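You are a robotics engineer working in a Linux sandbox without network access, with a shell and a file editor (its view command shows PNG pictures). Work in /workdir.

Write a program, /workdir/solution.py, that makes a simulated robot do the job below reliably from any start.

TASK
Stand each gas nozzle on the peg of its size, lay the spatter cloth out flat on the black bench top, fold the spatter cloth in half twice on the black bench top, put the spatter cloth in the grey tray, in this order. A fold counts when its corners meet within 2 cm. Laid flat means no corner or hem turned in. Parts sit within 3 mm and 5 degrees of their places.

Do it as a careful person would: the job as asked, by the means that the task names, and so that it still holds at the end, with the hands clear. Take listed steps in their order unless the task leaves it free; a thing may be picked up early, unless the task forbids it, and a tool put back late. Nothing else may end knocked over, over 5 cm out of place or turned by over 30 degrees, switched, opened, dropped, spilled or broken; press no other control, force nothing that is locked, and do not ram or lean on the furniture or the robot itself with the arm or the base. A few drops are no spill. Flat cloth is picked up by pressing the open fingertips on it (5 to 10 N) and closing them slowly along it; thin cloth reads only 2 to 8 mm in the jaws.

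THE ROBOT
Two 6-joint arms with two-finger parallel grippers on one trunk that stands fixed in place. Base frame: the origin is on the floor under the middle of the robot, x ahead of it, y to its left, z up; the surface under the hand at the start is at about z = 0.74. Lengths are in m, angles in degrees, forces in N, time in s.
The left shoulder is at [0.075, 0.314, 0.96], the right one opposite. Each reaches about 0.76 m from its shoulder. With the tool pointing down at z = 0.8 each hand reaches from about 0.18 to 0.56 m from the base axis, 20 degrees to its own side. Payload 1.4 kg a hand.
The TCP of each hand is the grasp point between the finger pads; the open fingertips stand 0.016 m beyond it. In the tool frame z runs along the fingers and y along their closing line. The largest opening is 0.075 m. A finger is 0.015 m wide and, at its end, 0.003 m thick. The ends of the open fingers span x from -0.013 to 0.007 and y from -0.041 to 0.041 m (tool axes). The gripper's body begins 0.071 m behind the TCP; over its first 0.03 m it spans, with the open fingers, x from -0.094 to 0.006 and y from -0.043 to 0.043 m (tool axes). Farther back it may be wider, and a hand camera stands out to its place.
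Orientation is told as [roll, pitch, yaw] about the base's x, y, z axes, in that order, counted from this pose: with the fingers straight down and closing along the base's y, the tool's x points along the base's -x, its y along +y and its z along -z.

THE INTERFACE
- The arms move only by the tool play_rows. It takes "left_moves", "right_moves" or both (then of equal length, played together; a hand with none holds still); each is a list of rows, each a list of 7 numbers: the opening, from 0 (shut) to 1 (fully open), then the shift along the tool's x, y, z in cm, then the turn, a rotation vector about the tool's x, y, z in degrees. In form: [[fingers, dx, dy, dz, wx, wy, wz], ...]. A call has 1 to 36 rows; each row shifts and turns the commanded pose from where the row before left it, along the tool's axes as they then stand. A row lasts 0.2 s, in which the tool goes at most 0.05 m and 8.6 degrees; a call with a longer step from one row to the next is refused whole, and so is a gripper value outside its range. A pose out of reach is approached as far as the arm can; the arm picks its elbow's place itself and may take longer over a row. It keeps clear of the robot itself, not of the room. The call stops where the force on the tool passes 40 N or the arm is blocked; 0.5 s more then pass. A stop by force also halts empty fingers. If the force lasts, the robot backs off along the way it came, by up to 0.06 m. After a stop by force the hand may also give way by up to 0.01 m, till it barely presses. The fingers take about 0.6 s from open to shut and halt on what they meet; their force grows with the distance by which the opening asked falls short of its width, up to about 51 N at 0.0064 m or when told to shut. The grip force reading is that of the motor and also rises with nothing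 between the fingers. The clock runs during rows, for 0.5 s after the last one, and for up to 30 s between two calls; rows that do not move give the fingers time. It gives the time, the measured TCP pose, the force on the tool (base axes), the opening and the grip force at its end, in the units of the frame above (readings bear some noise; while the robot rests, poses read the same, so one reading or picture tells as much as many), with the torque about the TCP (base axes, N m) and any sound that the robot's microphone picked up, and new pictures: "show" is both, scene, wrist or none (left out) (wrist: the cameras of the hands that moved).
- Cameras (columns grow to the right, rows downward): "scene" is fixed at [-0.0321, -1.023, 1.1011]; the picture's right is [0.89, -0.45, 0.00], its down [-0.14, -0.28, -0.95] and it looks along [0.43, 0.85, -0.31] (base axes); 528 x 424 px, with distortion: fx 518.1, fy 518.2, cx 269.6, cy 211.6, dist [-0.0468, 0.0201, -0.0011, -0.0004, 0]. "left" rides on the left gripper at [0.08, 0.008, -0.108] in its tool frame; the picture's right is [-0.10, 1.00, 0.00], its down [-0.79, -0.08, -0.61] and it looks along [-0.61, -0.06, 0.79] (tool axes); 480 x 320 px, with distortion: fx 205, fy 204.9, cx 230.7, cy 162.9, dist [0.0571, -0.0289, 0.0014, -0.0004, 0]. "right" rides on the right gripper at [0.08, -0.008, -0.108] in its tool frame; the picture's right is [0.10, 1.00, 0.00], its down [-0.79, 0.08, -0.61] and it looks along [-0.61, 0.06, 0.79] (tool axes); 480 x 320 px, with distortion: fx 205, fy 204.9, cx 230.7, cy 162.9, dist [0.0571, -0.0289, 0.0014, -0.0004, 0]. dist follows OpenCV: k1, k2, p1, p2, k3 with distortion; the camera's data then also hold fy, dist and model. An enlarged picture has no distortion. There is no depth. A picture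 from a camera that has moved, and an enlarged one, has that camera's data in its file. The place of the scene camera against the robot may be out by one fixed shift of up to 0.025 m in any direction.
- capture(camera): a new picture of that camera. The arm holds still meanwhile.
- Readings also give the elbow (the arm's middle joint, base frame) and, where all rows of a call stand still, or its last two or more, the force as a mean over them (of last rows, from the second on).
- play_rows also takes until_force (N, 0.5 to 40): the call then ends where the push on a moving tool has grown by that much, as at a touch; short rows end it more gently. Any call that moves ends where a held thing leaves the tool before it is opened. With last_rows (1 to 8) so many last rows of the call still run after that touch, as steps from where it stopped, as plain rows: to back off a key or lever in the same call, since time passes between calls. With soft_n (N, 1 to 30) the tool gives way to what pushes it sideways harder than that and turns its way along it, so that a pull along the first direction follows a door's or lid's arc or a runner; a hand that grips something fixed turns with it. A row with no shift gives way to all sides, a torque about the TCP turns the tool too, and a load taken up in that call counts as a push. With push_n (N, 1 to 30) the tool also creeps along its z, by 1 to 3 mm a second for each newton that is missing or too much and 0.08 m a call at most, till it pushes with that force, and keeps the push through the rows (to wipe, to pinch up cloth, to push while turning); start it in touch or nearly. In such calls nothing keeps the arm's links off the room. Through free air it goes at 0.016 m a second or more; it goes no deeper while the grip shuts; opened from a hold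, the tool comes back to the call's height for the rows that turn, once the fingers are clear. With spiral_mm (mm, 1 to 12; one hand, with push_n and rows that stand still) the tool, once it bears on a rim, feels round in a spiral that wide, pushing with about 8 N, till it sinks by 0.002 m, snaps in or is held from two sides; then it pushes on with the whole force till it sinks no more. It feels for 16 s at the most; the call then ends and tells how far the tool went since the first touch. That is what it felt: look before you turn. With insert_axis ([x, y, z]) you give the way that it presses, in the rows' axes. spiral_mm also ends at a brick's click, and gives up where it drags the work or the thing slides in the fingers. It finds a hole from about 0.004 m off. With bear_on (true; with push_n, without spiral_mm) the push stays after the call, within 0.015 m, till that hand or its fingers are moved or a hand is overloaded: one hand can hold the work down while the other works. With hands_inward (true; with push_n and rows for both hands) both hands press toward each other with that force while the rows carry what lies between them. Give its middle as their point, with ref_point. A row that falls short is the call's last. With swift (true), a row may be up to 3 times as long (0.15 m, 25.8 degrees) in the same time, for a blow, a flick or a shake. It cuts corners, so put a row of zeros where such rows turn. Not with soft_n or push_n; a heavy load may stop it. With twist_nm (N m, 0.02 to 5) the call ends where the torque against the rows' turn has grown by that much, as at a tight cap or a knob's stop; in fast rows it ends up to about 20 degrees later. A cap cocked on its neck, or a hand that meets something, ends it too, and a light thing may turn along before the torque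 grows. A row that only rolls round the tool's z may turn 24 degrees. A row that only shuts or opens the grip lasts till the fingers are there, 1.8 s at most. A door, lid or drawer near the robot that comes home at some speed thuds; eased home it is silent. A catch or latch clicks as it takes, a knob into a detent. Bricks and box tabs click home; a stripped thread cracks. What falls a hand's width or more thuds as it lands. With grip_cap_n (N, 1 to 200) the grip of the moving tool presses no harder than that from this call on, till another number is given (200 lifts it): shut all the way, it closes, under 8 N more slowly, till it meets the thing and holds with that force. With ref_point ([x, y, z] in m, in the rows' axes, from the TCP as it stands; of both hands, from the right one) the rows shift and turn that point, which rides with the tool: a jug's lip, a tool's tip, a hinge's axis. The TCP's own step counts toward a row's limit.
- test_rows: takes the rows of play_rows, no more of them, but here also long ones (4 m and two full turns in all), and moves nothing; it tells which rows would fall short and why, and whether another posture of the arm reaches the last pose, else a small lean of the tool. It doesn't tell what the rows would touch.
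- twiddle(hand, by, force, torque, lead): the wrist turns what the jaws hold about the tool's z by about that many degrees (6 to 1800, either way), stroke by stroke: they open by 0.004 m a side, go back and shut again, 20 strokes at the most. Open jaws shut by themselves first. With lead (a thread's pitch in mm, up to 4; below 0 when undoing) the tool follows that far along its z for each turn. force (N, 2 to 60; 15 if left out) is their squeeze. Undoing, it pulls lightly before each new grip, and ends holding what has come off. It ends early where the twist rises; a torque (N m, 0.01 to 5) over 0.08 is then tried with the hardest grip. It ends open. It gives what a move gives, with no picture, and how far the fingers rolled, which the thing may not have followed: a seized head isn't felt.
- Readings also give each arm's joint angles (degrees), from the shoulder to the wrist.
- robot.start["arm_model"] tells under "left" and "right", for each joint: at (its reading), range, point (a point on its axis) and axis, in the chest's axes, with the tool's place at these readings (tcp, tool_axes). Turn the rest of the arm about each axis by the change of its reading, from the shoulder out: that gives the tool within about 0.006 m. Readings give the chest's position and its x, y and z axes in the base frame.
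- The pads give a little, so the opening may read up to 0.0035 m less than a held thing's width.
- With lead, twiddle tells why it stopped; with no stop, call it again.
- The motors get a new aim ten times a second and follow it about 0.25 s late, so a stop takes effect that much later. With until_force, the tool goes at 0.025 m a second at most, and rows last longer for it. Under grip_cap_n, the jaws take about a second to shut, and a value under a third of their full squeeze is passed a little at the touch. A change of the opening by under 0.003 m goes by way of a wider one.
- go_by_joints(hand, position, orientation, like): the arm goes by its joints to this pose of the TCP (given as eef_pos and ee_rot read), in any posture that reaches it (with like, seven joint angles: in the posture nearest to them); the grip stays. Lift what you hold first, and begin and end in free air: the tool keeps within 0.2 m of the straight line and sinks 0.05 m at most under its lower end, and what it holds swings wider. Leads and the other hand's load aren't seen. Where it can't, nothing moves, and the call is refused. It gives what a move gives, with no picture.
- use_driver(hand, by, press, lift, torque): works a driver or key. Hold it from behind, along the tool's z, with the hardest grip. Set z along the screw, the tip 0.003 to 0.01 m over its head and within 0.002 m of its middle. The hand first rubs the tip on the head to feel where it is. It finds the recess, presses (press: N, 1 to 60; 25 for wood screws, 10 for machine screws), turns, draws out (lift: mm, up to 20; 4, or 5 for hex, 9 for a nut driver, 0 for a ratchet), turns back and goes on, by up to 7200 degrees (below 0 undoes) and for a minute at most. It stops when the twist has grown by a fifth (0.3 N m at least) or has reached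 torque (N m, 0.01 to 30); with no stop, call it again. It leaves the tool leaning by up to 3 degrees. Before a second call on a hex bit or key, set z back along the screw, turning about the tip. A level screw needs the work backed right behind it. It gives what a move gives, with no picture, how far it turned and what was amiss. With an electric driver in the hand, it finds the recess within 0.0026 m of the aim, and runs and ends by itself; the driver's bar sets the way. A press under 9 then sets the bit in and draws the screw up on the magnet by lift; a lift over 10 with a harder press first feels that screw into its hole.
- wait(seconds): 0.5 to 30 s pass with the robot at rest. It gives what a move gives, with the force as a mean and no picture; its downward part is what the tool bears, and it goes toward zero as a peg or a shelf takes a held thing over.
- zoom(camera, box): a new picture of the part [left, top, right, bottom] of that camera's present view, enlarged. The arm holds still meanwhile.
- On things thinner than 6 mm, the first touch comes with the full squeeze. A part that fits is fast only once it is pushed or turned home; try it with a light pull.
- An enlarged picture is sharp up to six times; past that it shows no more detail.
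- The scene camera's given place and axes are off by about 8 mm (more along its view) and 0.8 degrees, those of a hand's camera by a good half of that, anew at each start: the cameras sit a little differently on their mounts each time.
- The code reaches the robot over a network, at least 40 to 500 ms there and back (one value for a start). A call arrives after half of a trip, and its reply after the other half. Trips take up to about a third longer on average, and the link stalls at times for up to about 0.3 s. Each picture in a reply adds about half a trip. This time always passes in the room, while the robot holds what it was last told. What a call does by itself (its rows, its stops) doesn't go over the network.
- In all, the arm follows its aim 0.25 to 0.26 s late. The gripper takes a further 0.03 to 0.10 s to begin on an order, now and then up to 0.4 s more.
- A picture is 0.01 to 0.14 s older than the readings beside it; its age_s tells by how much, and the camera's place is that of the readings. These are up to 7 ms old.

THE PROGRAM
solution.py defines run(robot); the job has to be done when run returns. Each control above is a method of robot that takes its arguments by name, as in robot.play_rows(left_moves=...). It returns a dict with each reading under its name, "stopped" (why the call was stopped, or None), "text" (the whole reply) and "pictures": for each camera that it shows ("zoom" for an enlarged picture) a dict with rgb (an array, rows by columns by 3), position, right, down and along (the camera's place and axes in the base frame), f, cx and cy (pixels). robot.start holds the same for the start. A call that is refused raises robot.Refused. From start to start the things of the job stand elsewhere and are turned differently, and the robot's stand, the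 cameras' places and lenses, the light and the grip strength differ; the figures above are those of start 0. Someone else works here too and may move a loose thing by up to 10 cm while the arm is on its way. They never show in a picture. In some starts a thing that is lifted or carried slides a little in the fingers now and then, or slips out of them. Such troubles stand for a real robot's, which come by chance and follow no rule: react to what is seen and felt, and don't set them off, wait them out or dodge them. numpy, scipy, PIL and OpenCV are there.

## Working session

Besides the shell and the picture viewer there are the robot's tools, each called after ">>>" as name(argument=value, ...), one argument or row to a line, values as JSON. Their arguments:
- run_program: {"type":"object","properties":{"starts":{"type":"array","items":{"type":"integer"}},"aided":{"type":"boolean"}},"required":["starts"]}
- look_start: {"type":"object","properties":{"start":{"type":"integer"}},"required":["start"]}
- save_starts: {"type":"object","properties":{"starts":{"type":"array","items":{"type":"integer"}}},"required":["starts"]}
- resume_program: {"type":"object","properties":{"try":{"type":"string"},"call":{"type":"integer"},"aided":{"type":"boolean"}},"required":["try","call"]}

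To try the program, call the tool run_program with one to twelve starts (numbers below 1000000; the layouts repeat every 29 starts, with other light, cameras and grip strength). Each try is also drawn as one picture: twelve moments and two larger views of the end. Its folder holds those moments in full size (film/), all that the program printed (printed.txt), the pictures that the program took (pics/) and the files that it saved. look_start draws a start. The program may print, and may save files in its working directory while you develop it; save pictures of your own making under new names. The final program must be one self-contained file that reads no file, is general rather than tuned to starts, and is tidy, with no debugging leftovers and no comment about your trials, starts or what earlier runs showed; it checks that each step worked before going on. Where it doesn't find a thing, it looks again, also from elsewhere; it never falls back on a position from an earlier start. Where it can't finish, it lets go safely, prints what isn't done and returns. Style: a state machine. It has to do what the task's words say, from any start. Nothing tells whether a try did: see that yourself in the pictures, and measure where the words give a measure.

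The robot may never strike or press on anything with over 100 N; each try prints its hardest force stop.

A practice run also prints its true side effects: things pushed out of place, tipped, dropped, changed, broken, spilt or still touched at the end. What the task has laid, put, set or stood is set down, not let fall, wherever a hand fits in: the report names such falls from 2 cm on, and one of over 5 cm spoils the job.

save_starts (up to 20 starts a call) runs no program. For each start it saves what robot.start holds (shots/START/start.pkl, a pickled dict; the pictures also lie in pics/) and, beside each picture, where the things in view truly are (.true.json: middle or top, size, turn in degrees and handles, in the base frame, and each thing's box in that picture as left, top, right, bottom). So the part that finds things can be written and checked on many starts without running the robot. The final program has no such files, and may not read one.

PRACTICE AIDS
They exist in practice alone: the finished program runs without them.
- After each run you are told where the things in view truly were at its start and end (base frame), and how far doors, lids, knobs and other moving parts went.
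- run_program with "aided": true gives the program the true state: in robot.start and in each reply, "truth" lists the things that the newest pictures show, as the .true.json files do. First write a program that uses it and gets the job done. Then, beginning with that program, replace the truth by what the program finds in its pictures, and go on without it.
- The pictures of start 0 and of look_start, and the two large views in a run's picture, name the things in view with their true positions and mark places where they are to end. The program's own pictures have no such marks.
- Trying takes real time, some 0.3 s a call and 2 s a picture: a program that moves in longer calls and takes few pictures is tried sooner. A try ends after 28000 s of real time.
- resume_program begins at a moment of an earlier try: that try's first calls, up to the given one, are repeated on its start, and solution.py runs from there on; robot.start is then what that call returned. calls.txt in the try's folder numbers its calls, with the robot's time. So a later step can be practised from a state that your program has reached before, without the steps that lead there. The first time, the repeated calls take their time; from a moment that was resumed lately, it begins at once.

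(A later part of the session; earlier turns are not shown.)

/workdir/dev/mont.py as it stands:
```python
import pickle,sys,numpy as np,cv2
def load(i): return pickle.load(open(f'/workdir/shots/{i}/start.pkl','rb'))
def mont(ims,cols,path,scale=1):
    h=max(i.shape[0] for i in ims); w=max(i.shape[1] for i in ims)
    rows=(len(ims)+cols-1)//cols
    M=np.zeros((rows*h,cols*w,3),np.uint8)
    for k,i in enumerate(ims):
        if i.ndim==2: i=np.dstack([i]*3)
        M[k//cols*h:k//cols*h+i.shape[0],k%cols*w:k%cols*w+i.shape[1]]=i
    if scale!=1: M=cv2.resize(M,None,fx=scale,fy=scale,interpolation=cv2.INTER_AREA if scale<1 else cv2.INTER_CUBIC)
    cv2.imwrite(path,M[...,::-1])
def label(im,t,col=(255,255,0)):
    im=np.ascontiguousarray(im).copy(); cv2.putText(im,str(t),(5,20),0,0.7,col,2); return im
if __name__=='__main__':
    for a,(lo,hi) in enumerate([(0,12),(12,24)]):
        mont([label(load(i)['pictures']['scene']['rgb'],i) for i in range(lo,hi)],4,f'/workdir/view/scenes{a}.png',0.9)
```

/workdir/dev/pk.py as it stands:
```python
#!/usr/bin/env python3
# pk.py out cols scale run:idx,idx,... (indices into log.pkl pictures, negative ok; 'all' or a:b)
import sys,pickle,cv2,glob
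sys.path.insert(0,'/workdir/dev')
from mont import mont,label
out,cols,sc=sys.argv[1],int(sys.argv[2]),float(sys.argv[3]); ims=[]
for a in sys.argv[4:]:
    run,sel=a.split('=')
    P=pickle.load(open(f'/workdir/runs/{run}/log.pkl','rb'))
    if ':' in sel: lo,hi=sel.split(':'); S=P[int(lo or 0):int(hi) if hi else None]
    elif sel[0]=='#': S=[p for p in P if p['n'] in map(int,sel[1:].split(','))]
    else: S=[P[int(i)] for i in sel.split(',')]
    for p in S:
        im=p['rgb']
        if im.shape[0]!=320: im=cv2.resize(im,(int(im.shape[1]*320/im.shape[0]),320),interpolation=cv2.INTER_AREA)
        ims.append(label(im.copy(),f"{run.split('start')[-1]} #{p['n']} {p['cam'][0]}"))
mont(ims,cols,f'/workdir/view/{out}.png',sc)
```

```bash
cd /workdir; python dev/pk.py a 4 0.8 '083_start2=#528,530' '083_start4=#510,512' '083_start7=#299,301' '083_start26=#381,383' '083_start12=#389,446' '083_start19=#82,305'; python dev/lytest.py 083_start2 083_start4 083_start7 083_start26 2>&1 | sed 's/083_start//' | awk 'NR%3==1 || !/tilt/' | cut -c1-130 | head -40
```

```text
2 91 22 tilt 106 | st 16 10 0.28 | ly 19 53 0.66 [ 0.83  0.56 -0.01] [ 1. -2. -3.] -59.0 0.3
no spot 99 22
2 120 22 tilt 106 | st 19 12 0.31 | ly 22 50 0.57 [-0.83 -0.56 -0.01] [-10.  -6.  -1.] -59.0 0.3
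2 530 22 tilt 106 | st 22 26 0.34 | ly 25 31 0.37 [-0.54 -0.84  0.  ] [-13. -10.  -0.] -60.0 0.3
2 539 22 tilt 106 | st 16 4 0.17 | ly 22 58 0.66 [ 0.7   0.71 -0.01] [-2. -3. -2.] -60.0 0.3
2 547 22 tilt 106 | st 19 20 0.3 | ly 19 34 0.4 [-0.95 -0.33 -0.01] [-9. -7. -2.] -60.0 0.3
2 556 22 tilt 106 | st 16 4 0.17 | ly 22 60 0.67 [ 0.71  0.71 -0.01] [-1. -3. -1.] -60.0 0.3
2 566 22 tilt 106 | st 19 19 0.29 | ly 25 30 0.36 [-0.53 -0.85  0.02] [-12. -13.  -0.] -60.0 0.3
2 575 22 tilt 106 | st 16 5 0.2 | ly 22 56 0.65 [ 0.7   0.71 -0.01] [-1. -3. -1.] -60.0 0.3
2 583 22 tilt 106 | st 22 14 0.25 | ly 22 27 0.41 [ 0.79  0.61 -0.01] [-5. -7. -1.] -60.0 0.3
2 27 [0.58 0.07] [0.98 0.66]
no spot 35 13
no spot 44 13
no spot 103 13
4 456 25 tilt 0 | st 13 9 0.31 | ly 13 8 0.35 [ 0.96 -0.27  0.  ] [ 20.  10. -16.] -94.0 0.2
no spot 460 10
4 515 25 tilt 0 | st 13 7 0.27 | ly 13 8 0.35 [ 0.96 -0.27 -0.  ] [ 20.   9. -16.] -94.0 0.2
4 525 25 tilt 0 | st 13 8 0.28 | ly 13 9 0.36 [ 0.96 -0.26 -0.  ] [ 20.  10. -16.] -94.0 0.2
4 532 25 tilt 0 | st 25 76 0.53 | ly 25 48 0.5 [ 1.   -0.05  0.04] [-12.   6. -10.] -94.0 0.3
4 543 25 tilt 0 | st 13 10 0.33 | ly 13 9 0.36 [ 0.96 -0.28  0.  ] [ 20.  10. -16.] -94.0 0.2
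4 550 25 tilt 0 | st 25 76 0.54 | ly 25 48 0.51 [ 0.96 -0.29  0.05] [-11.   4. -10.] -94.0 0.3
4 5 [0.55 0.17] [0.86 0.69]
7 33 13 tilt 0 | st 13 89 0.97 | ly 13 69 0.97 [ 1.   -0.01  0.01] [  7.   3. -10.] 28.0 0.2
7 122 19 tilt 0 | st 19 78 0.82 | ly 19 75 0.93 [ 0.98 -0.22  0.01] [  7.   1. -10.] -95.0 0.2
7 215 16 tilt 105 | st 10 10 0.27 | ly 16 122 0.82 [-0.9  -0.43 -0.02] [-0. -0. -2.] -62.0 0.3
7 308 16 tilt 105 | st 13 5 0.17 | ly 16 123 0.83 [-0.9  -0.43 -0.01] [-1.  0. -2.] -62.0 0.3
7 317 16 tilt 105 | st 10 5 0.19 | ly 16 46 0.47 [0.99 0.12 0.03] [ 2.  1. -2.] -62.0 0.3
no spot 332 16
7 352 16 tilt 105 | st 19 6 0.18 | ly 16 35 0.47 [ 1.    0.08 -0.02] [ 4.  3. -2.] -62.0 0.3
7 360 16 tilt 105 | st 19 6 0.18 | ly 16 40 0.51 [ 0.82  0.57 -0.01] [ 4.  3. -2.] -62.0 0.3
no spot 380 16
7 410 16 tilt 105 | st 10 10 0.31 | ly 16 35 0.52 [ 1.    0.05 -0.  ] [ 4.  2. -2.] -62.0 0.3
no spot 420 16
7 441 16 tilt 105 | st 10 7 0.24 | ly 16 36 0.49 [ 0.82  0.58 -0.  ] [ 4.  3. -2.] -62.0 0.3
7 450 16 tilt 105 | st 10 6 0.22 | ly 16 38 0.49 [ 1.    0.08 -0.02] [ 5.  2. -2.] -62.0 0.3
7 459 16 tilt 105 | st 22 6 0.17 | ly 16 40 0.51 [ 0.82  0.58 -0.01] [ 5.  3. -2.] -62.0 0.3
7 468 16 tilt 105 | st 22 6 0.17 | ly 19 37 0.47 [ 0.82  0.57 -0.  ] [ 6.  2. -0.] -62.0 0.3
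7 20 [0.66 0.07] [0.98 0.36]
26 39 [0.71 0.05] [0.98 0.64]
```

View /workdir/view/a.png

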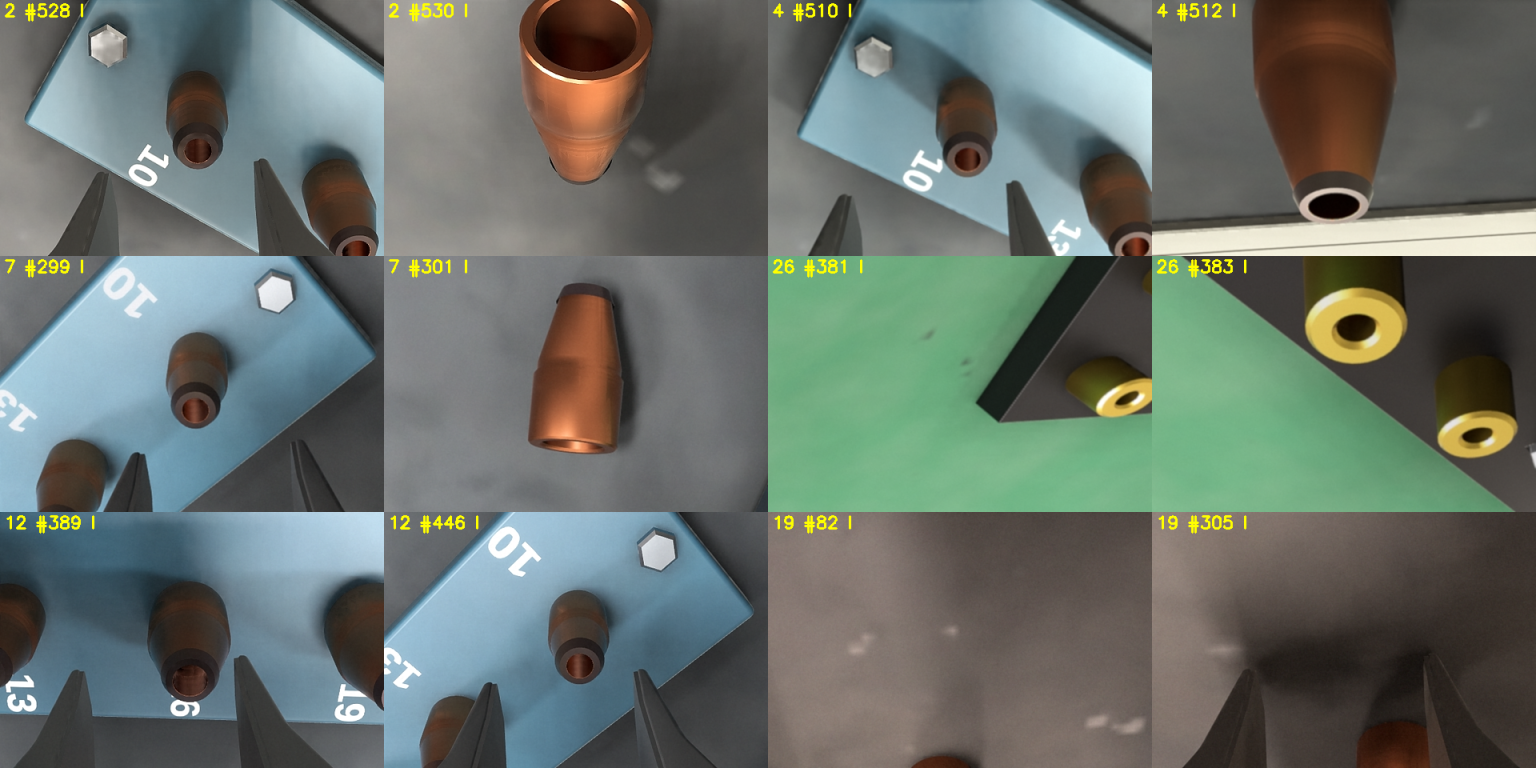

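```bash
cd /workdir; wc -l src/*; cat src/10_head.py src/70_cloth.py src/90_job.py
```

```text
   110 src/10_head.py
   395 src/20_vision.py
   260 src/25_cloth.py
   361 src/30_arm.py
   153 src/40_hands.py
    73 src/50_survey.py
   363 src/60_nozzles.py
   628 src/70_cloth.py
   170 src/90_job.py
  2513 total
"""Stand the gas nozzles on their pegs, lay the spatter cloth flat, fold it twice
and put it in the grey tray.

Everything is found with the hand cameras. The bolted peg strip serves as the
target that tells how far each hand really lies from its readings. The job is a
state machine (class Job); each state checks its result and names the next one.
"""
import collections
import copy
import itertools

import cv2
import numpy as np
from scipy.ndimage import map_coordinates
from scipy.spatial.transform import Rotation

BENCH = 0.74
FLOOR = BENCH - 0.0025  # the bench top for cameras set by the strip, which stands a little above it
STAND = (0.165, 0.85)  # the front edge of the robot's own table: x, z
UP = np.array([0.0, 0.0, 1.0])
FULL_OPENING = 0.075
TIP = 0.016  # how far the fingertips stand beyond the TCP

PLATE = np.array([0.351, 0.0727, 0.011])  # length, width, thickness of the peg strip
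PEG_HEIGHT = 0.015
SIZES = (10, 13, 16, 19, 22, 25)
PEG_X = {size: (i - 2.5) * 0.053 - 0.0028 for i, size in enumerate(SIZES)}

LONG, SHORT = 0.44, 0.35  # the sides of the cloth
TRAY_SIDE, TRAY_HEIGHT = 0.28, 0.035


class Trouble(Exception):
    """A step did not work; the state machine decides what to try next."""


# ---------------------------------------------------------------- geometry

def turn(vector):
    return cv2.Rodrigues(np.asarray(vector, float))[0]


def turn_vector(matrix):
    return Rotation.from_matrix(matrix).as_rotvec()


def from_angles(roll, pitch, yaw):
    matrix = Rotation.from_euler('xyz', [roll, pitch, yaw], degrees=True).as_matrix()
    return matrix @ np.diag([-1.0, 1.0, -1.0])


def pointing(yaw, tilt=0.0):
    """Tool axes with a level closing line and the fingers tilted forward."""
    return from_angles(0.0, -tilt, yaw)


def length(vector):
    return float(np.linalg.norm(vector))


def unit(vector):
    return np.asarray(vector, float) / (length(vector) + 1e-12)


def at(point, z):
    return np.array([point[0], point[1], z], float)


def heading(vector):
    return float(np.degrees(np.arctan2(vector[1], vector[0])))


def direction(degrees):
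    return np.array([np.cos(np.radians(degrees)), np.sin(np.radians(degrees))])


def across(vector):
    return np.array([-vector[1], vector[0]])


def wrapped(degrees, period=360.0):
    return (degrees + period / 2) % period - period / 2


def ring(radius, z, x=0.0, count=32):
    angles = np.linspace(0, 2 * np.pi, count, endpoint=False)
    return np.c_[x + radius * np.cos(angles), radius * np.sin(angles), np.full(count, z)]


def rectangle(middle, yaw, along, wide):
    """Its corners, anticlockwise from the left one at the back end."""
    ahead, left = direction(yaw) * along / 2, across(direction(yaw)) * wide / 2
    return np.asarray(middle[:2]) + np.array([left - ahead, -left - ahead, ahead - left, ahead + left])


def round_trip(corners, count=30):
    """Points all along the sides of a polygon."""
    return np.linspace(corners, np.roll(corners, -1, axis=0), count, endpoint=False).reshape(-1, 2)


def mirrored(point, origin, way):
    offset = point - origin
    return origin + 2 * (offset @ way) * way - offset


def lever(offset):
    """Maps a small shift and turn about a point to one about a point at this offset."""
    matrix = np.eye(6)
    matrix[:3, 3:] = np.cross(np.eye(3), offset).T
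    return matrix


# ---------------------------------------------------------------- working the cloth

class Pinch:
    """How a corner is taken: the jaws' opening and where they are set against its hems."""

    def __init__(self, opening, along, inward, force=8.0, top=0.0015):
        self.opening, self.along, self.inward, self.force, self.top = opening, along, inward, force, top

    def goal(self, arm, corner):
        """Both fingertips on the cloth, closing along the first hem."""
        place = corner.inside(self.along, self.inward)
        return place, arm.tilted(place, wrapped(heading(corner.ways[0]) + 90, 180))

    def find(self, view, guess):
        return guess.on_outline(cloth_edges(view, BENCH + self.top), 0.05)

    def holds(self, arm):
        return arm.width > 0.0009


class FlapPinch(Pinch):
    """For a corner that lies on top of other cloth."""

    def find(self, view, guess):
        return guess.on_cloth(view)


class HemPinch(Pinch):
    """For a corner that may be rolled in."""

    def find(self, view, guess):
        return super().find(view, guess) or guess


class BlindPinch(Pinch):
    """For a place that is no true corner."""

    def find(self, view, guess):
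        return guess


class EdgePinch:
    """One fingertip stands on the layers; the other pushes their edge toward it from the bench."""

    def __init__(self, opening, bite, rise, least):
        self.opening, self.bite, self.rise, self.least = opening, bite, rise, least
        self.top = max(0.002, rise / 2)

    def goal(self, edge, R):
        inward = edge.ways[1]
        slope = self.rise / self.opening * np.sign(R[:2, 1] @ inward)
        return edge.inside(0, self.bite - self.opening / 2), turn(rolling_axis(R) * slope) @ R

    def holds(self, arm):
        return arm.width > self.least


class Hold:
    """A long hem in both hands: their distance, their yaws and how much sooner each lands."""

    def __init__(self, span, yaws=(0.0, 0.0), leads=(0.0, 0.0)):
        self.span, self.yaws, self.leads = span, yaws, leads


class ClothWork:
    """Lays the cloth flat, folds it and puts it in the tray."""

    HEM = Pinch(0.045, 0.033, 0.013)
    NEAR_HEM, FAR_HEM = HemPinch(0.045, 0.033, 0.013), HemPinch(0.045, 0.033, 0.04)
    FLAPS = [FlapPinch(0.045, 0.031, inward, top=0.003) for inward in (0.011, 0.038, 0.011)]
    TIP = BlindPinch(0.045, 0.035, 0.0)
    END = EdgePinch(0.055, 0.044, 0.0025, 0.0009)

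    def __init__(self, left, right, room):
        self.left, self.right, self.room = left, right, room
        self.arms = (left, right)
        self.hands = Hands(left, right)
        self.near = max(0.225, room.strip.point(-PLATE[0] / 2)[0] + 0.003)
        self.middle = room.strip.p[1] - 0.275
        self.passes = []  # what has been done so far to lay the cloth flat
        self.misses = 0  # pinches of the folded cloth that left a layer behind
        self.seek_flaps = True
        self.leads = {left: 0.002, right: 0.002}  # of the pinch for the first fold past a side's middle

    # ---- looking

    def look(self, arm, around=None, margin=0.0):
        view = arm.look(around, margin)
        view.hide(self.room.strip.space())
        for body in (self.left if arm is self.right else self.right).bodies():
            view.hide(body)
        return view

    def find_tray(self):
        for x, y, yaw in ((0.08, -0.28, -80), (0.0, -0.42, 0), (0.1, -0.1, -80), (0.15, -0.5, -20)):
            view = self.right.look_from([self.near + x, self.middle + y, 1.01], yaw, 0.0)
            self.room.add(view)
            tray = Tray(view)
            if tray.found:
                self.room.tray = tray
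                return
        raise Trouble('the tray is not to be seen')

    def overview(self):
        """The cloth's outline as the left camera sees it."""
        self.right.park()
        views = []
        for x, y, yaw in ((0.0, 0.0, 0), (0.12, 0.1, -25), (0.1, -0.08, 20), (0.05, 0.25, -60)):
            self.left.reach_out([self.near + x, max(self.middle, -0.06) + y, 0.99], yaw, 0.0)
            views.append(self.look(self.left))
            self.room.add(views[-1])
            outline = Outline(views)
            if outline.found and outline.whole:
                break
        if not outline.found:
            raise Trouble('the cloth is not to be seen')
        return outline

    def find_corner(self, arm, guess, pinch):
        """The corner as seen from where the hand is, else from the sides."""
        for yaw in (None, -70 * arm.side, 0, 70 * arm.side):
            if yaw is None and not clear_of_stand(arm.camera(), guess.p - [0.02, 0]):
                continue
            if yaw is not None:
                place = [max(guess.p[0], 0.27), guess.p[1] + 0.02 * np.sign(yaw)]
                arm.travel(*arm.stretched(place, 0.11, pointing(yaw)), height=0.86)
            corner = pinch.find(self.look(arm, [at(guess.p, BENCH)], 0.09), guess)
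            if corner is not None:
                return corner
        raise Trouble('a corner of the cloth is not where it was')

    # ---- taking hold

    def clear_of_things(self, arm, corner, pinch):
        """The corner, moved along its hem till the fingers there stay off the tray and the strip."""
        clearance, body = self.room.clearances(), gripper_points(pinch.opening)

        def room(moved):
            place, R = pinch.goal(arm, moved)
            points = body @ R.T + tips_at(place, 0.0, R)[0]
            return min(clearance(points[points[:, 2] < BENCH + TRAY_HEIGHT + 0.005]).min(), 0.01)

        options = [Corner(corner.inside(shift, 0), corner.ways) for shift in np.arange(0, 0.085, 0.01)]
        return max(options, key=room)

    def take(self, corners, pinch):
        """Pinches the cloth at a corner for each arm named; gives the corners as they were taken."""
        corners, taken = dict(corners), {}
        todo = list(corners)
        for attempt in range(3):
            hands = Hands(*todo)
            hands.hover([pinch.goal(arm, corners[arm]) for arm in todo], 0.075, pinch.opening)
            for arm in todo:
                corners[arm] = self.find_corner(arm, corners[arm], pinch)
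                taken[arm] = self.clear_of_things(arm, corners[arm], pinch)
            hands.pinch([pinch.goal(arm, taken[arm]) for arm in todo], pinch.opening,
                        pinch.force + attempt, pinch.top)
            todo = [arm for arm in todo if not pinch.holds(arm)]
            if not todo:
                return taken
            Hands(*todo).let_go(pinch.opening, 0.04)
        raise Trouble('the fingers get no hold on the cloth')

    def carry(self, hands, legs, step=0.025):
        hands.go(legs, 0.0, step)
        if min(arm.width for arm in hands.arms) < 0.0004:
            raise Trouble('the cloth has slipped out')

    def put_down(self):
        """Lays whatever cloth the hands hold on the bench and takes them off it."""
        clearance = self.room.clearances()
        holding = [arm for arm in self.arms if arm.grip == 0 and arm.width > 0.0004]
        if holding:
            tips = [arm.tips() for arm in holding]
            back = np.clip(min(tip[0] for tip in tips) - self.near, 0, tips[0][2] - BENCH)
            places = [tip[:2] - [back, 0] for tip in tips]
            Hands(*holding).follow([[
                tips_at(place, 0.012 if clearance([place])[0] > 0.03 else 0.045, arm.pose()[1])
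                for arm, place in zip(holding, places)]], 0.0, 0.015)
            Hands(*holding).let_go()
        for arm in self.arms:
            if arm.tips()[2] < BENCH + 0.06:
                Hands(arm).rise(0.08, arm.grip)

    def abreast(self, places, height, axes):
        """Poses with the fingertips over two places, both tilted forward as far as reach asks."""
        for tilt in range(0, 91, 5):
            forward = turn([0, -np.radians(tilt), 0])
            poses = [tips_at(place, height, forward @ R) for place, R in zip(places, axes)]
            if all(arm.reaches(*pose) for arm, pose in zip(self.arms, poses)):
                return poses
        raise Trouble('the hands do not reach far enough')

    # ---- laying flat

    def choose_place(self):
        """Picks the place for the flat cloth that leaves the most room round it."""
        clearance = self.room.clearances()

        def worth(y):
            sides = round_trip(rectangle((self.near + SHORT / 2 - 0.015, y), 0, SHORT - 0.03, LONG))
            return min(clearance(sides).min(), 0.04) - 0.05 * abs(y)

        self.middle = max(self.room.strip.p[1] - np.arange(0.24, 0.34, 0.004), key=worth)

    def take_flap(self, arm, flap, other, free):
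        """Pinches the flap, and tugs at it while the other hand watches that the free corner stays."""
        outward = unit(free.p - flap.p)
        other.reach_out([max(free.p[0], 0.26), free.p[1] + 0.07 * other.side, 0.9], 0, 0.6)

        def extent():
            return (cloth_edges(self.look(other)) @ outward).max(initial=-1.0)

        for pinch in self.FLAPS:
            flap = self.take({arm: flap}, pinch)[arm]
            place, R, before = arm.tips()[:2], arm.pose()[1], extent()
            self.carry(Hands(arm), [[tips_at(place, 0.03, R)], [tips_at(place - outward * 0.03, 0.05, R)]], 0.015)
            if before - extent() < 0.012:
                return
            self.carry(Hands(arm), [[tips_at(place, height, R)] for height in (0.03, 0.012)], 0.015)
            Hands(arm).let_go(pinch.opening, 0.06)
        raise Trouble('the flap does not come up by itself')

    def take_turned_hem(self, free, flap):
        """Takes the free corner and the flap that the other end of its long hem forms."""
        first, second = self.arms if flap.p[1] > free.p[1] else self.arms[::-1]
        self.take_flap(first, Corner(flap.p, flap.ways[::-1]), second, free)
        R = first.pose()[1]
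        aside = first.stretched(free.inside(0.32, 0.08), 0.12, pointing(heading(rolling_axis(R)) / 2))
        self.carry(Hands(first), [[aside]], 0.02)
        taken = self.take({second: free}, self.HEM)[second]
        Hands(second).rise(0.1, 0.0)
        short = max(0.0, (taken.p - free.p) @ free.ways[0] - 0.005)
        turned = np.array([arm is first for arm in self.arms])
        return Hold(0.36 - short, turned * self.TWIST * first.side, turned * self.TURNED)

    def take_hem(self, ends, pinch):
        self.take(zip(self.arms, ends), pinch)
        span = min(0.372, length(self.left.tips() - self.right.tips()) + 0.005)
        return Hold(span)

    def widest_tips(self, outline):
        """Two tips of the outline, far apart and in reach, each with its way inward."""
        pairs = [sorted(pair, key=lambda end: -end.p[1]) for pair in outline.vertex_pairs(0.13, LONG)]
        if not pairs:
            raise Trouble('the cloth lies in a heap')
        ends = max(pairs, key=lambda pair: pair[0].p[1] - pair[1].p[1] - 0.3 * max(end.p[0] for end in pair))
        return [Corner(end.p, [unit(outline.hull.mean(0) - end.p), end.ways[1]]) for end in ends]

    TURNED, TWIST = 0.04, 55  # the lead and the yaw of a hand that holds its corner turned over
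    # ways of a held hem in stages: ahead of the near hem's place, and height
    DRAPE = [[(0.12, 0.2)], [(0.22, 0.34), (0.35, 0.34), (0.35, 0.31)],
             [(0.26, 0.265), (0.17, 0.2), (0.09, 0.115), (-0.005, 0.035)], [(0.013, 0.009)]]
    NEAR_LIFT = [[(0.04, 0.11)], [(-0.005, 0.035)], [(0.013, 0.009)]]
< truncated lines 378-586 >
        return end

    def turn_lengthways(self, corners):
        """Turns the once folded cloth till its long side points ahead."""
        def fingers(arm, middle, yaw, share):
            place = middle - direction(yaw) * 0.125 * arm.side
            return place, arm.leaning(at(place, 0), pointing(yaw + 45 - 45 * arm.side), 20 * share)

        ends = [(1e-4 * abs(yaw + 10) + 0.05 * abs(y),
                 np.array([self.near + np.sin(np.radians(-yaw)) * SHORT / 4 + direction(yaw)[0] * LONG / 2, y]), yaw)
                for y in self.middle + np.arange(-0.2, 0.15, 0.01) for yaw in range(-35, 1, 5)]
        self.slide_round(middle_and_yaw(corners), ends, (LONG, SHORT / 2), fingers, 0.003)

    def turn_to_tray(self, corners):
        """Turns the twice folded cloth till its last crease faces the tray."""
        def fingers(arm, middle, yaw, share):
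            return middle + direction(yaw + 40) * 0.085 * arm.side, pointing(np.clip(yaw - 50, -50, 55))

        tray = self.room.tray
        ends = [(4e-4 * abs(off) + 0.1 * (far - 0.3) + 0.1 * abs(aside),
                 tray.p + direction(tray.yaw + 90 + off) * far + [aside, 0], tray.yaw + 90 + off)
                for off in range(-20, 21, 5) for far in (0.3, 0.32) for aside in (-0.03, 0, 0.03)]
        return self.slide_round(middle_and_yaw(corners), ends, (LONG / 2, SHORT / 2), fingers, 0.005)

    # ---- the second fold

    INSET = 0.02  # of the fingers from the long sides
    DRAW = 0.9
    OVER = np.array([-0.008, 0.002])

    def facing(self, places, height, way):
        """Poses of both hands that face each other and close along the way."""
        return [tips_at(place, height, pointing(heading(way) - 90 * arm.side, 28))
                for arm, place in zip(self.arms, places)]

    def take_end(self, corners, way, pinch):
        """Pinches all layers at the near end; gives the corners as they lay."""
        ends = list(corners[:2])
        axes = [R for _, R in self.facing([end.p for end in ends], 0.0, way)]

        def goals():
            return [pinch.goal(Corner(end.p - across(way) * arm.side * self.INSET, [across(way), way]), R)
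                    for arm, end, R in zip(self.arms, ends, axes)]

        self.hands.hover(goals(), 0.06, pinch.opening)
        for k, arm in enumerate(self.arms):
            edges = cloth_edges(self.look(arm, [at(ends[k].p, BENCH)], 0.07), BENCH + pinch.top * 1.5)
            ends[k] = ends[k].on_outline(edges, 0.05) or ends[k]
        self.hands.pinch(goals(), pinch.opening, 9.0, pinch.top, [way * self.DRAW] * 2, pinch.rise)
        return ends

    def find_far_end(self, guesses, within):
        """The far corners, each as its own hand sees it, else as the other hand does."""
        edges = [cloth_edges(self.look(arm)) for arm in self.arms]
        return [guess.on_outline(edges[k], within, (0.01, 0.06))
                or guess.on_outline(edges[1 - k], within, (0.01, 0.06))
                for k, guess in enumerate(guesses)]

    def fold_second(self, corners):
        """Carries the near end over onto the far end, which the lift first draws into reach."""
        way = unit(corners[0].ways[1] + corners[1].ways[1])
        ends = self.take_end(corners, way, self.END)
        tips = np.array([arm.tips()[:2] for arm in self.arms])
        holds = np.array([[(end.p - place) @ way, (place - ends[0].p) @ across(way)]
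                          for place, end in zip(tips, ends)]) + self.OVER
        base = tips - way * max(0.0, tips[:, 0].min() - 0.265) / way[0]
        self.carry(self.hands, [self.facing(tips, 0.05, way)], 0.015)
        self.carry(self.hands, [self.facing(base + way * ahead, height, way) for ahead, height in
                                ((0.0, 0.1), (0.0, 0.25), (0.01, 0.17), (0.06, 0.12))], 0.02)
        far = [Corner(place + way * 0.24 + across(way) * arm.side * 0.025,
                      [-across(way) * arm.side, -way]) for arm, place in zip(self.arms, base)]
        for within, path in ((0.1, ((0.08, 0.08), (0.035, 0.045))), (0.03, ((0.012, 0.022), (0.0, 0.018)))):
            found = self.find_far_end(far, within)
            if found[0] is None and within > 0.05:
                raise Trouble('the far end of the cloth is not to be seen')
            far[0] = found[0] or far[0]
            if None not in found and abs(length(found[0].p - found[1].p) - SHORT / 2) < 0.03:
                way = -across(unit(found[0].p - found[1].p))
            far[1] = Corner(far[0].p - across(way) * SHORT / 2, far[1].ways)
            goals = far[0].p + holds @ np.array([way, across(way)])
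            self.carry(self.hands, [self.facing(goals - way * short, height, way) for short, height in path],
                       0.015)
        self.hands.follow([self.facing(goals, 0.016, way)], 0.0, 0.01)
        self.shed(goals, way)
        return far[0].p - way * LONG / 4 - across(way) * SHORT / 4, heading(way)

    def shed(self, places, way):
        """Opens the jaws and draws them forward off the end, which lays it out."""
        self.hands.play(self.hands.grips([0.1, 0.2, 0.3, 0.3]))
        self.hands.go([self.facing(places + way * ahead, up, way)
                       for ahead, up in ((0.025, 0.016), (0.05, 0.02), (0.07, 0.05), (0.05, 0.11))], 0.3, 0.01)

    def wipe(self, corners, strokes=2):
        """Holds the cloth down where its creases meet and strokes the layers out to their corners."""
        left, right = Hands(self.left), Hands(self.right)
        hub, way = corners[1].p, unit(corners[3].p - corners[0].p + corners[2].p - corners[1].p)
        slant, far = unit(corners[3].p - hub), length(corners[3].p - hub)
        axes = [R for _, R in self.facing([hub, hub], 0.0, direction(min(heading(way), 0)))]
        pin = (hub + slant * 0.04, axes[1])
        stroke = [[(place, self.left.stretched(place, 0.0, axes[0])[1])]
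                  for place in hub + np.linspace(0.16, far + 0.005, 5)[:, None] * slant]
        self.hands.hover([stroke[0][0], pin], 0.06, 0.0)
        right.set_down([pin], 0.006, 12.0)
        for _ in range(strokes):
            left.slide(stroke, 0.005, 2.0)
        right.lift_off(12.0)

    # ---- into the tray

    def packet(self, place):
        """The folded cloth's outline as the right camera sees it."""
        self.left.park()
        self.right.reach_out(at([max(place[0] - 0.08, 0.22), place[1] - 0.12], 0.98), 0, 0.0)
        outline = Outline([self.look(self.right)], BENCH + 0.005)
        if not outline.found:
            raise Trouble('the cloth is not to be seen')
        return outline

    @staticmethod
    def is_quartered(corners, slack=1.0):
        lengths = side_lengths(corners) - [SHORT / 2 + 0.005, LONG / 2 + 0.008] * 2
        return np.abs(lengths).max() < 0.025 * slack

    def faces_tray(self, corners):
        middle, yaw = middle_and_yaw(corners)
        tray = self.room.tray
        return abs(yaw - 90 - tray.yaw) < 32 and abs((middle - tray.p) @ across(tray.way)) < 0.08

    def is_in_tray(self):
        """Whether the whole outline of the cloth is seen inside the tray's rim."""
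        tray = self.room.tray
        self.right.reach_out(at(tray.p - [0.08, 0], 0.98), 0, 0.0)
        outline = Outline([self.look(self.right)], BENCH + 0.015)
        if not outline.found:
            raise Trouble('the cloth is not to be seen')
        extent = np.abs((outline.hull - tray.p) @ np.array([tray.way, across(tray.way)]).T).max()
        return extent < TRAY_SIDE / 2 + 0.012

    def put_in_tray(self, corners):
        """Draws the folded cloth by the middle of its last crease low over the tray's rim."""
        arm, tray = self.right, self.room.tray
        pinch = EdgePinch(0.058, 0.042, 0.006 + 0.002 * self.misses, 0.008)
        hands, edge = Hands(arm), self.middle_of(corners[0], corners[1], 1)
        if self.room.clearances()([edge.inside(0, -0.02)])[0] < 0.015:
            raise Trouble('the folded cloth lies too near the tray')
        R = arm.tilted(edge.p, heading(edge.ways[0]))
        hands.hover([pinch.goal(edge, R)], 0.075, pinch.opening)
        edge = self.onto_edge(edge, cloth_edges(self.look(arm, [at(edge.p, BENCH)], 0.07), BENCH + 0.008))
        hands.pinch([pinch.goal(edge, R)], pinch.opening, 10.0, pinch.top,
                    [edge.ways[1] * self.DRAW], pinch.rise)
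        if not pinch.holds(arm):
            hands.let_go(pinch.opening)
            self.misses += 1
            raise Trouble('the fingers do not hold all layers of the cloth')
        start, end = arm.tips()[:2], tray.p + tray.way * 0.09
        yaws = heading(edge.ways[0]), tray.yaw
        legs = [[arm.stretched(start + (end - start) * share, height,
                               pointing(np.interp(share, (0, 1), yaws)))]
                for share, height in ((0.0, 0.03), (0.05, 0.07), (0.2, 0.08), (0.8, 0.08), (1.0, 0.05),
                                      (1.0, 0.022))]
        self.carry(hands, legs[:5], 0.02)
        self.carry(hands, legs[5:], 0.015)
        hands.let_go(0.026, 0.14)


# ---------------------------------------------------------------- the job

class Job:
    """The state machine. A state does one step or check and gives the next state."""

    STEPS = ('stand the nozzles on their pegs', 'lay the cloth flat', 'fold the cloth once',
             'fold the cloth twice', 'put the cloth in the tray')

    def __init__(self, robot):
        link = Link(robot)
        self.left, self.right = Arm(link, 'left'), Arm(link, 'right')
        self.troubles = (Trouble, robot.Refused)
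        self.nozzles = self.cloth = self.outline = self.corners = self.lie = None
        self.done = 0  # of the steps
        # how often a state may be entered, and the state that follows trouble in it
        self.rules = {
            self.survey: (3, self.survey),
            self.find_nozzles: (12, self.find_nozzles),
            self.move_nozzle: (20, self.find_nozzles),
            self.find_tray: (2, self.find_tray),
            self.check_flat: (24, self.check_flat),
            self.spread_out: (7, self.check_flat),
            self.lay_near_hem: (12, self.check_flat),
            self.lay_far_hem: (5, self.check_flat),
            self.fold_first: (5, self.check_flat),
            self.check_halved: (12, self.check_halved),
            self.unfold: (3, self.check_flat),
            self.turn_lengthways: (5, self.check_halved),
            self.fold_second: (4, self.check_halved),
            self.wipe: (6, self.check_quartered),
            self.check_quartered: (12, self.check_quartered),
            self.turn_to_tray: (3, self.check_quartered),
            self.put_in_tray: (4, self.wipe),
            self.check_tray: (3, self.check_tray),
        }

    def run(self, state):
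        visits = collections.Counter()
        while state is not None and visits[state] < self.rules[state][0]:
            visits[state] += 1
            try:
                state = state()
            except self.troubles as trouble:
                print(f'{state.__name__}: {trouble}')
                self.free_hands()
                state = self.rules[state][1]
        self.free_hands()
        for arm in (self.left, self.right):
            arm.park()
        if self.done < len(self.STEPS):
            print('Not done:', '; '.join(self.STEPS[self.done:]))

    def free_hands(self):
        work = self.cloth or self.nozzles
        if work is not None:
            work.put_down()

    # ---- the nozzles

    def survey(self):
        survey = Survey(self.left, self.right)
        if not survey.make():
            raise Trouble('the peg strip is not seen well enough')
        self.right.park()
        self.nozzles = NozzleWork(self.left, survey.strip, Room(survey.strip))
        return self.find_nozzles

    def find_nozzles(self):
        self.nozzles.search()
        if len(self.nozzles.seated) == len(SIZES):
            self.done = 1
            return self.find_tray
        if not self.nozzles.loose:
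            raise Trouble('a nozzle is not to be seen')
        return self.move_nozzle

    def move_nozzle(self):
        self.nozzles.move_one()
        return self.move_nozzle if self.nozzles.loose else self.find_nozzles

    # ---- the cloth

    def find_tray(self):
        self.left.park()
        self.cloth = ClothWork(self.left, self.right, self.nozzles.room)
        self.cloth.find_tray()
        return self.check_flat

    def check_flat(self):
        self.outline = self.cloth.overview()
        self.corners, self.done = self.outline.corners(), 1
        if not self.cloth.is_spread(self.outline, self.corners):
            return self.spread_out
        if not self.cloth.is_flat(self.corners):
            return self.lay_far_hem if self.cloth.far_hem_is_due(self.corners) else self.lay_near_hem
        self.done = 2
        return self.fold_first

    def spread_out(self):
        self.cloth.spread_out(self.outline)
        return self.check_flat

    def lay_near_hem(self):
        self.cloth.lay_near_hem(self.corners)
        return self.check_flat

    def lay_far_hem(self):
        self.cloth.lay_far_hem(self.corners)
        return self.check_flat

    def fold_first(self):
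        self.cloth.fold_first(self.corners)
        return self.check_halved

    def check_halved(self):
        self.outline = self.cloth.overview()
        yaw = self.outline.lengthways(-45)
        self.corners = self.outline.corners(yaw)
        if not self.cloth.is_halved(self.corners, 2.0 if self.done == 3 else 1.0):
            return self.unfold
        self.done = 3
        return self.turn_lengthways if yaw < -45 else self.fold_second

    def unfold(self):
        self.cloth.spread_out(self.outline, across(direction(middle_and_yaw(self.corners)[1])))
        return self.check_flat

    def turn_lengthways(self):
        self.cloth.turn_lengthways(self.corners)
        return self.check_halved

    def fold_second(self):
        self.lie = self.cloth.fold_second(self.corners)
        return self.wipe

    def look_at_packet(self):
        place, yaw = self.lie
        self.corners = self.cloth.packet(place).corners(yaw)
        self.lie = middle_and_yaw(self.corners)

    def wipe(self):
        self.look_at_packet()
        self.cloth.wipe(self.corners)
        return self.check_quartered

    def check_quartered(self):
        self.look_at_packet()
        if self.done < 4 and not self.cloth.is_quartered(self.corners, 1.5):
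            return self.wipe
        self.done = 4
        return self.put_in_tray if self.cloth.faces_tray(self.corners) else self.turn_to_tray

    def turn_to_tray(self):
        self.lie = self.cloth.turn_to_tray(self.corners)
        return self.check_quartered

    def put_in_tray(self):
        self.cloth.put_in_tray(self.corners)
        return self.check_tray

    def check_tray(self):
        if self.cloth.is_in_tray():
            self.done = 5


def run(robot):
    job = Job(robot)
    job.run(job.survey)
```

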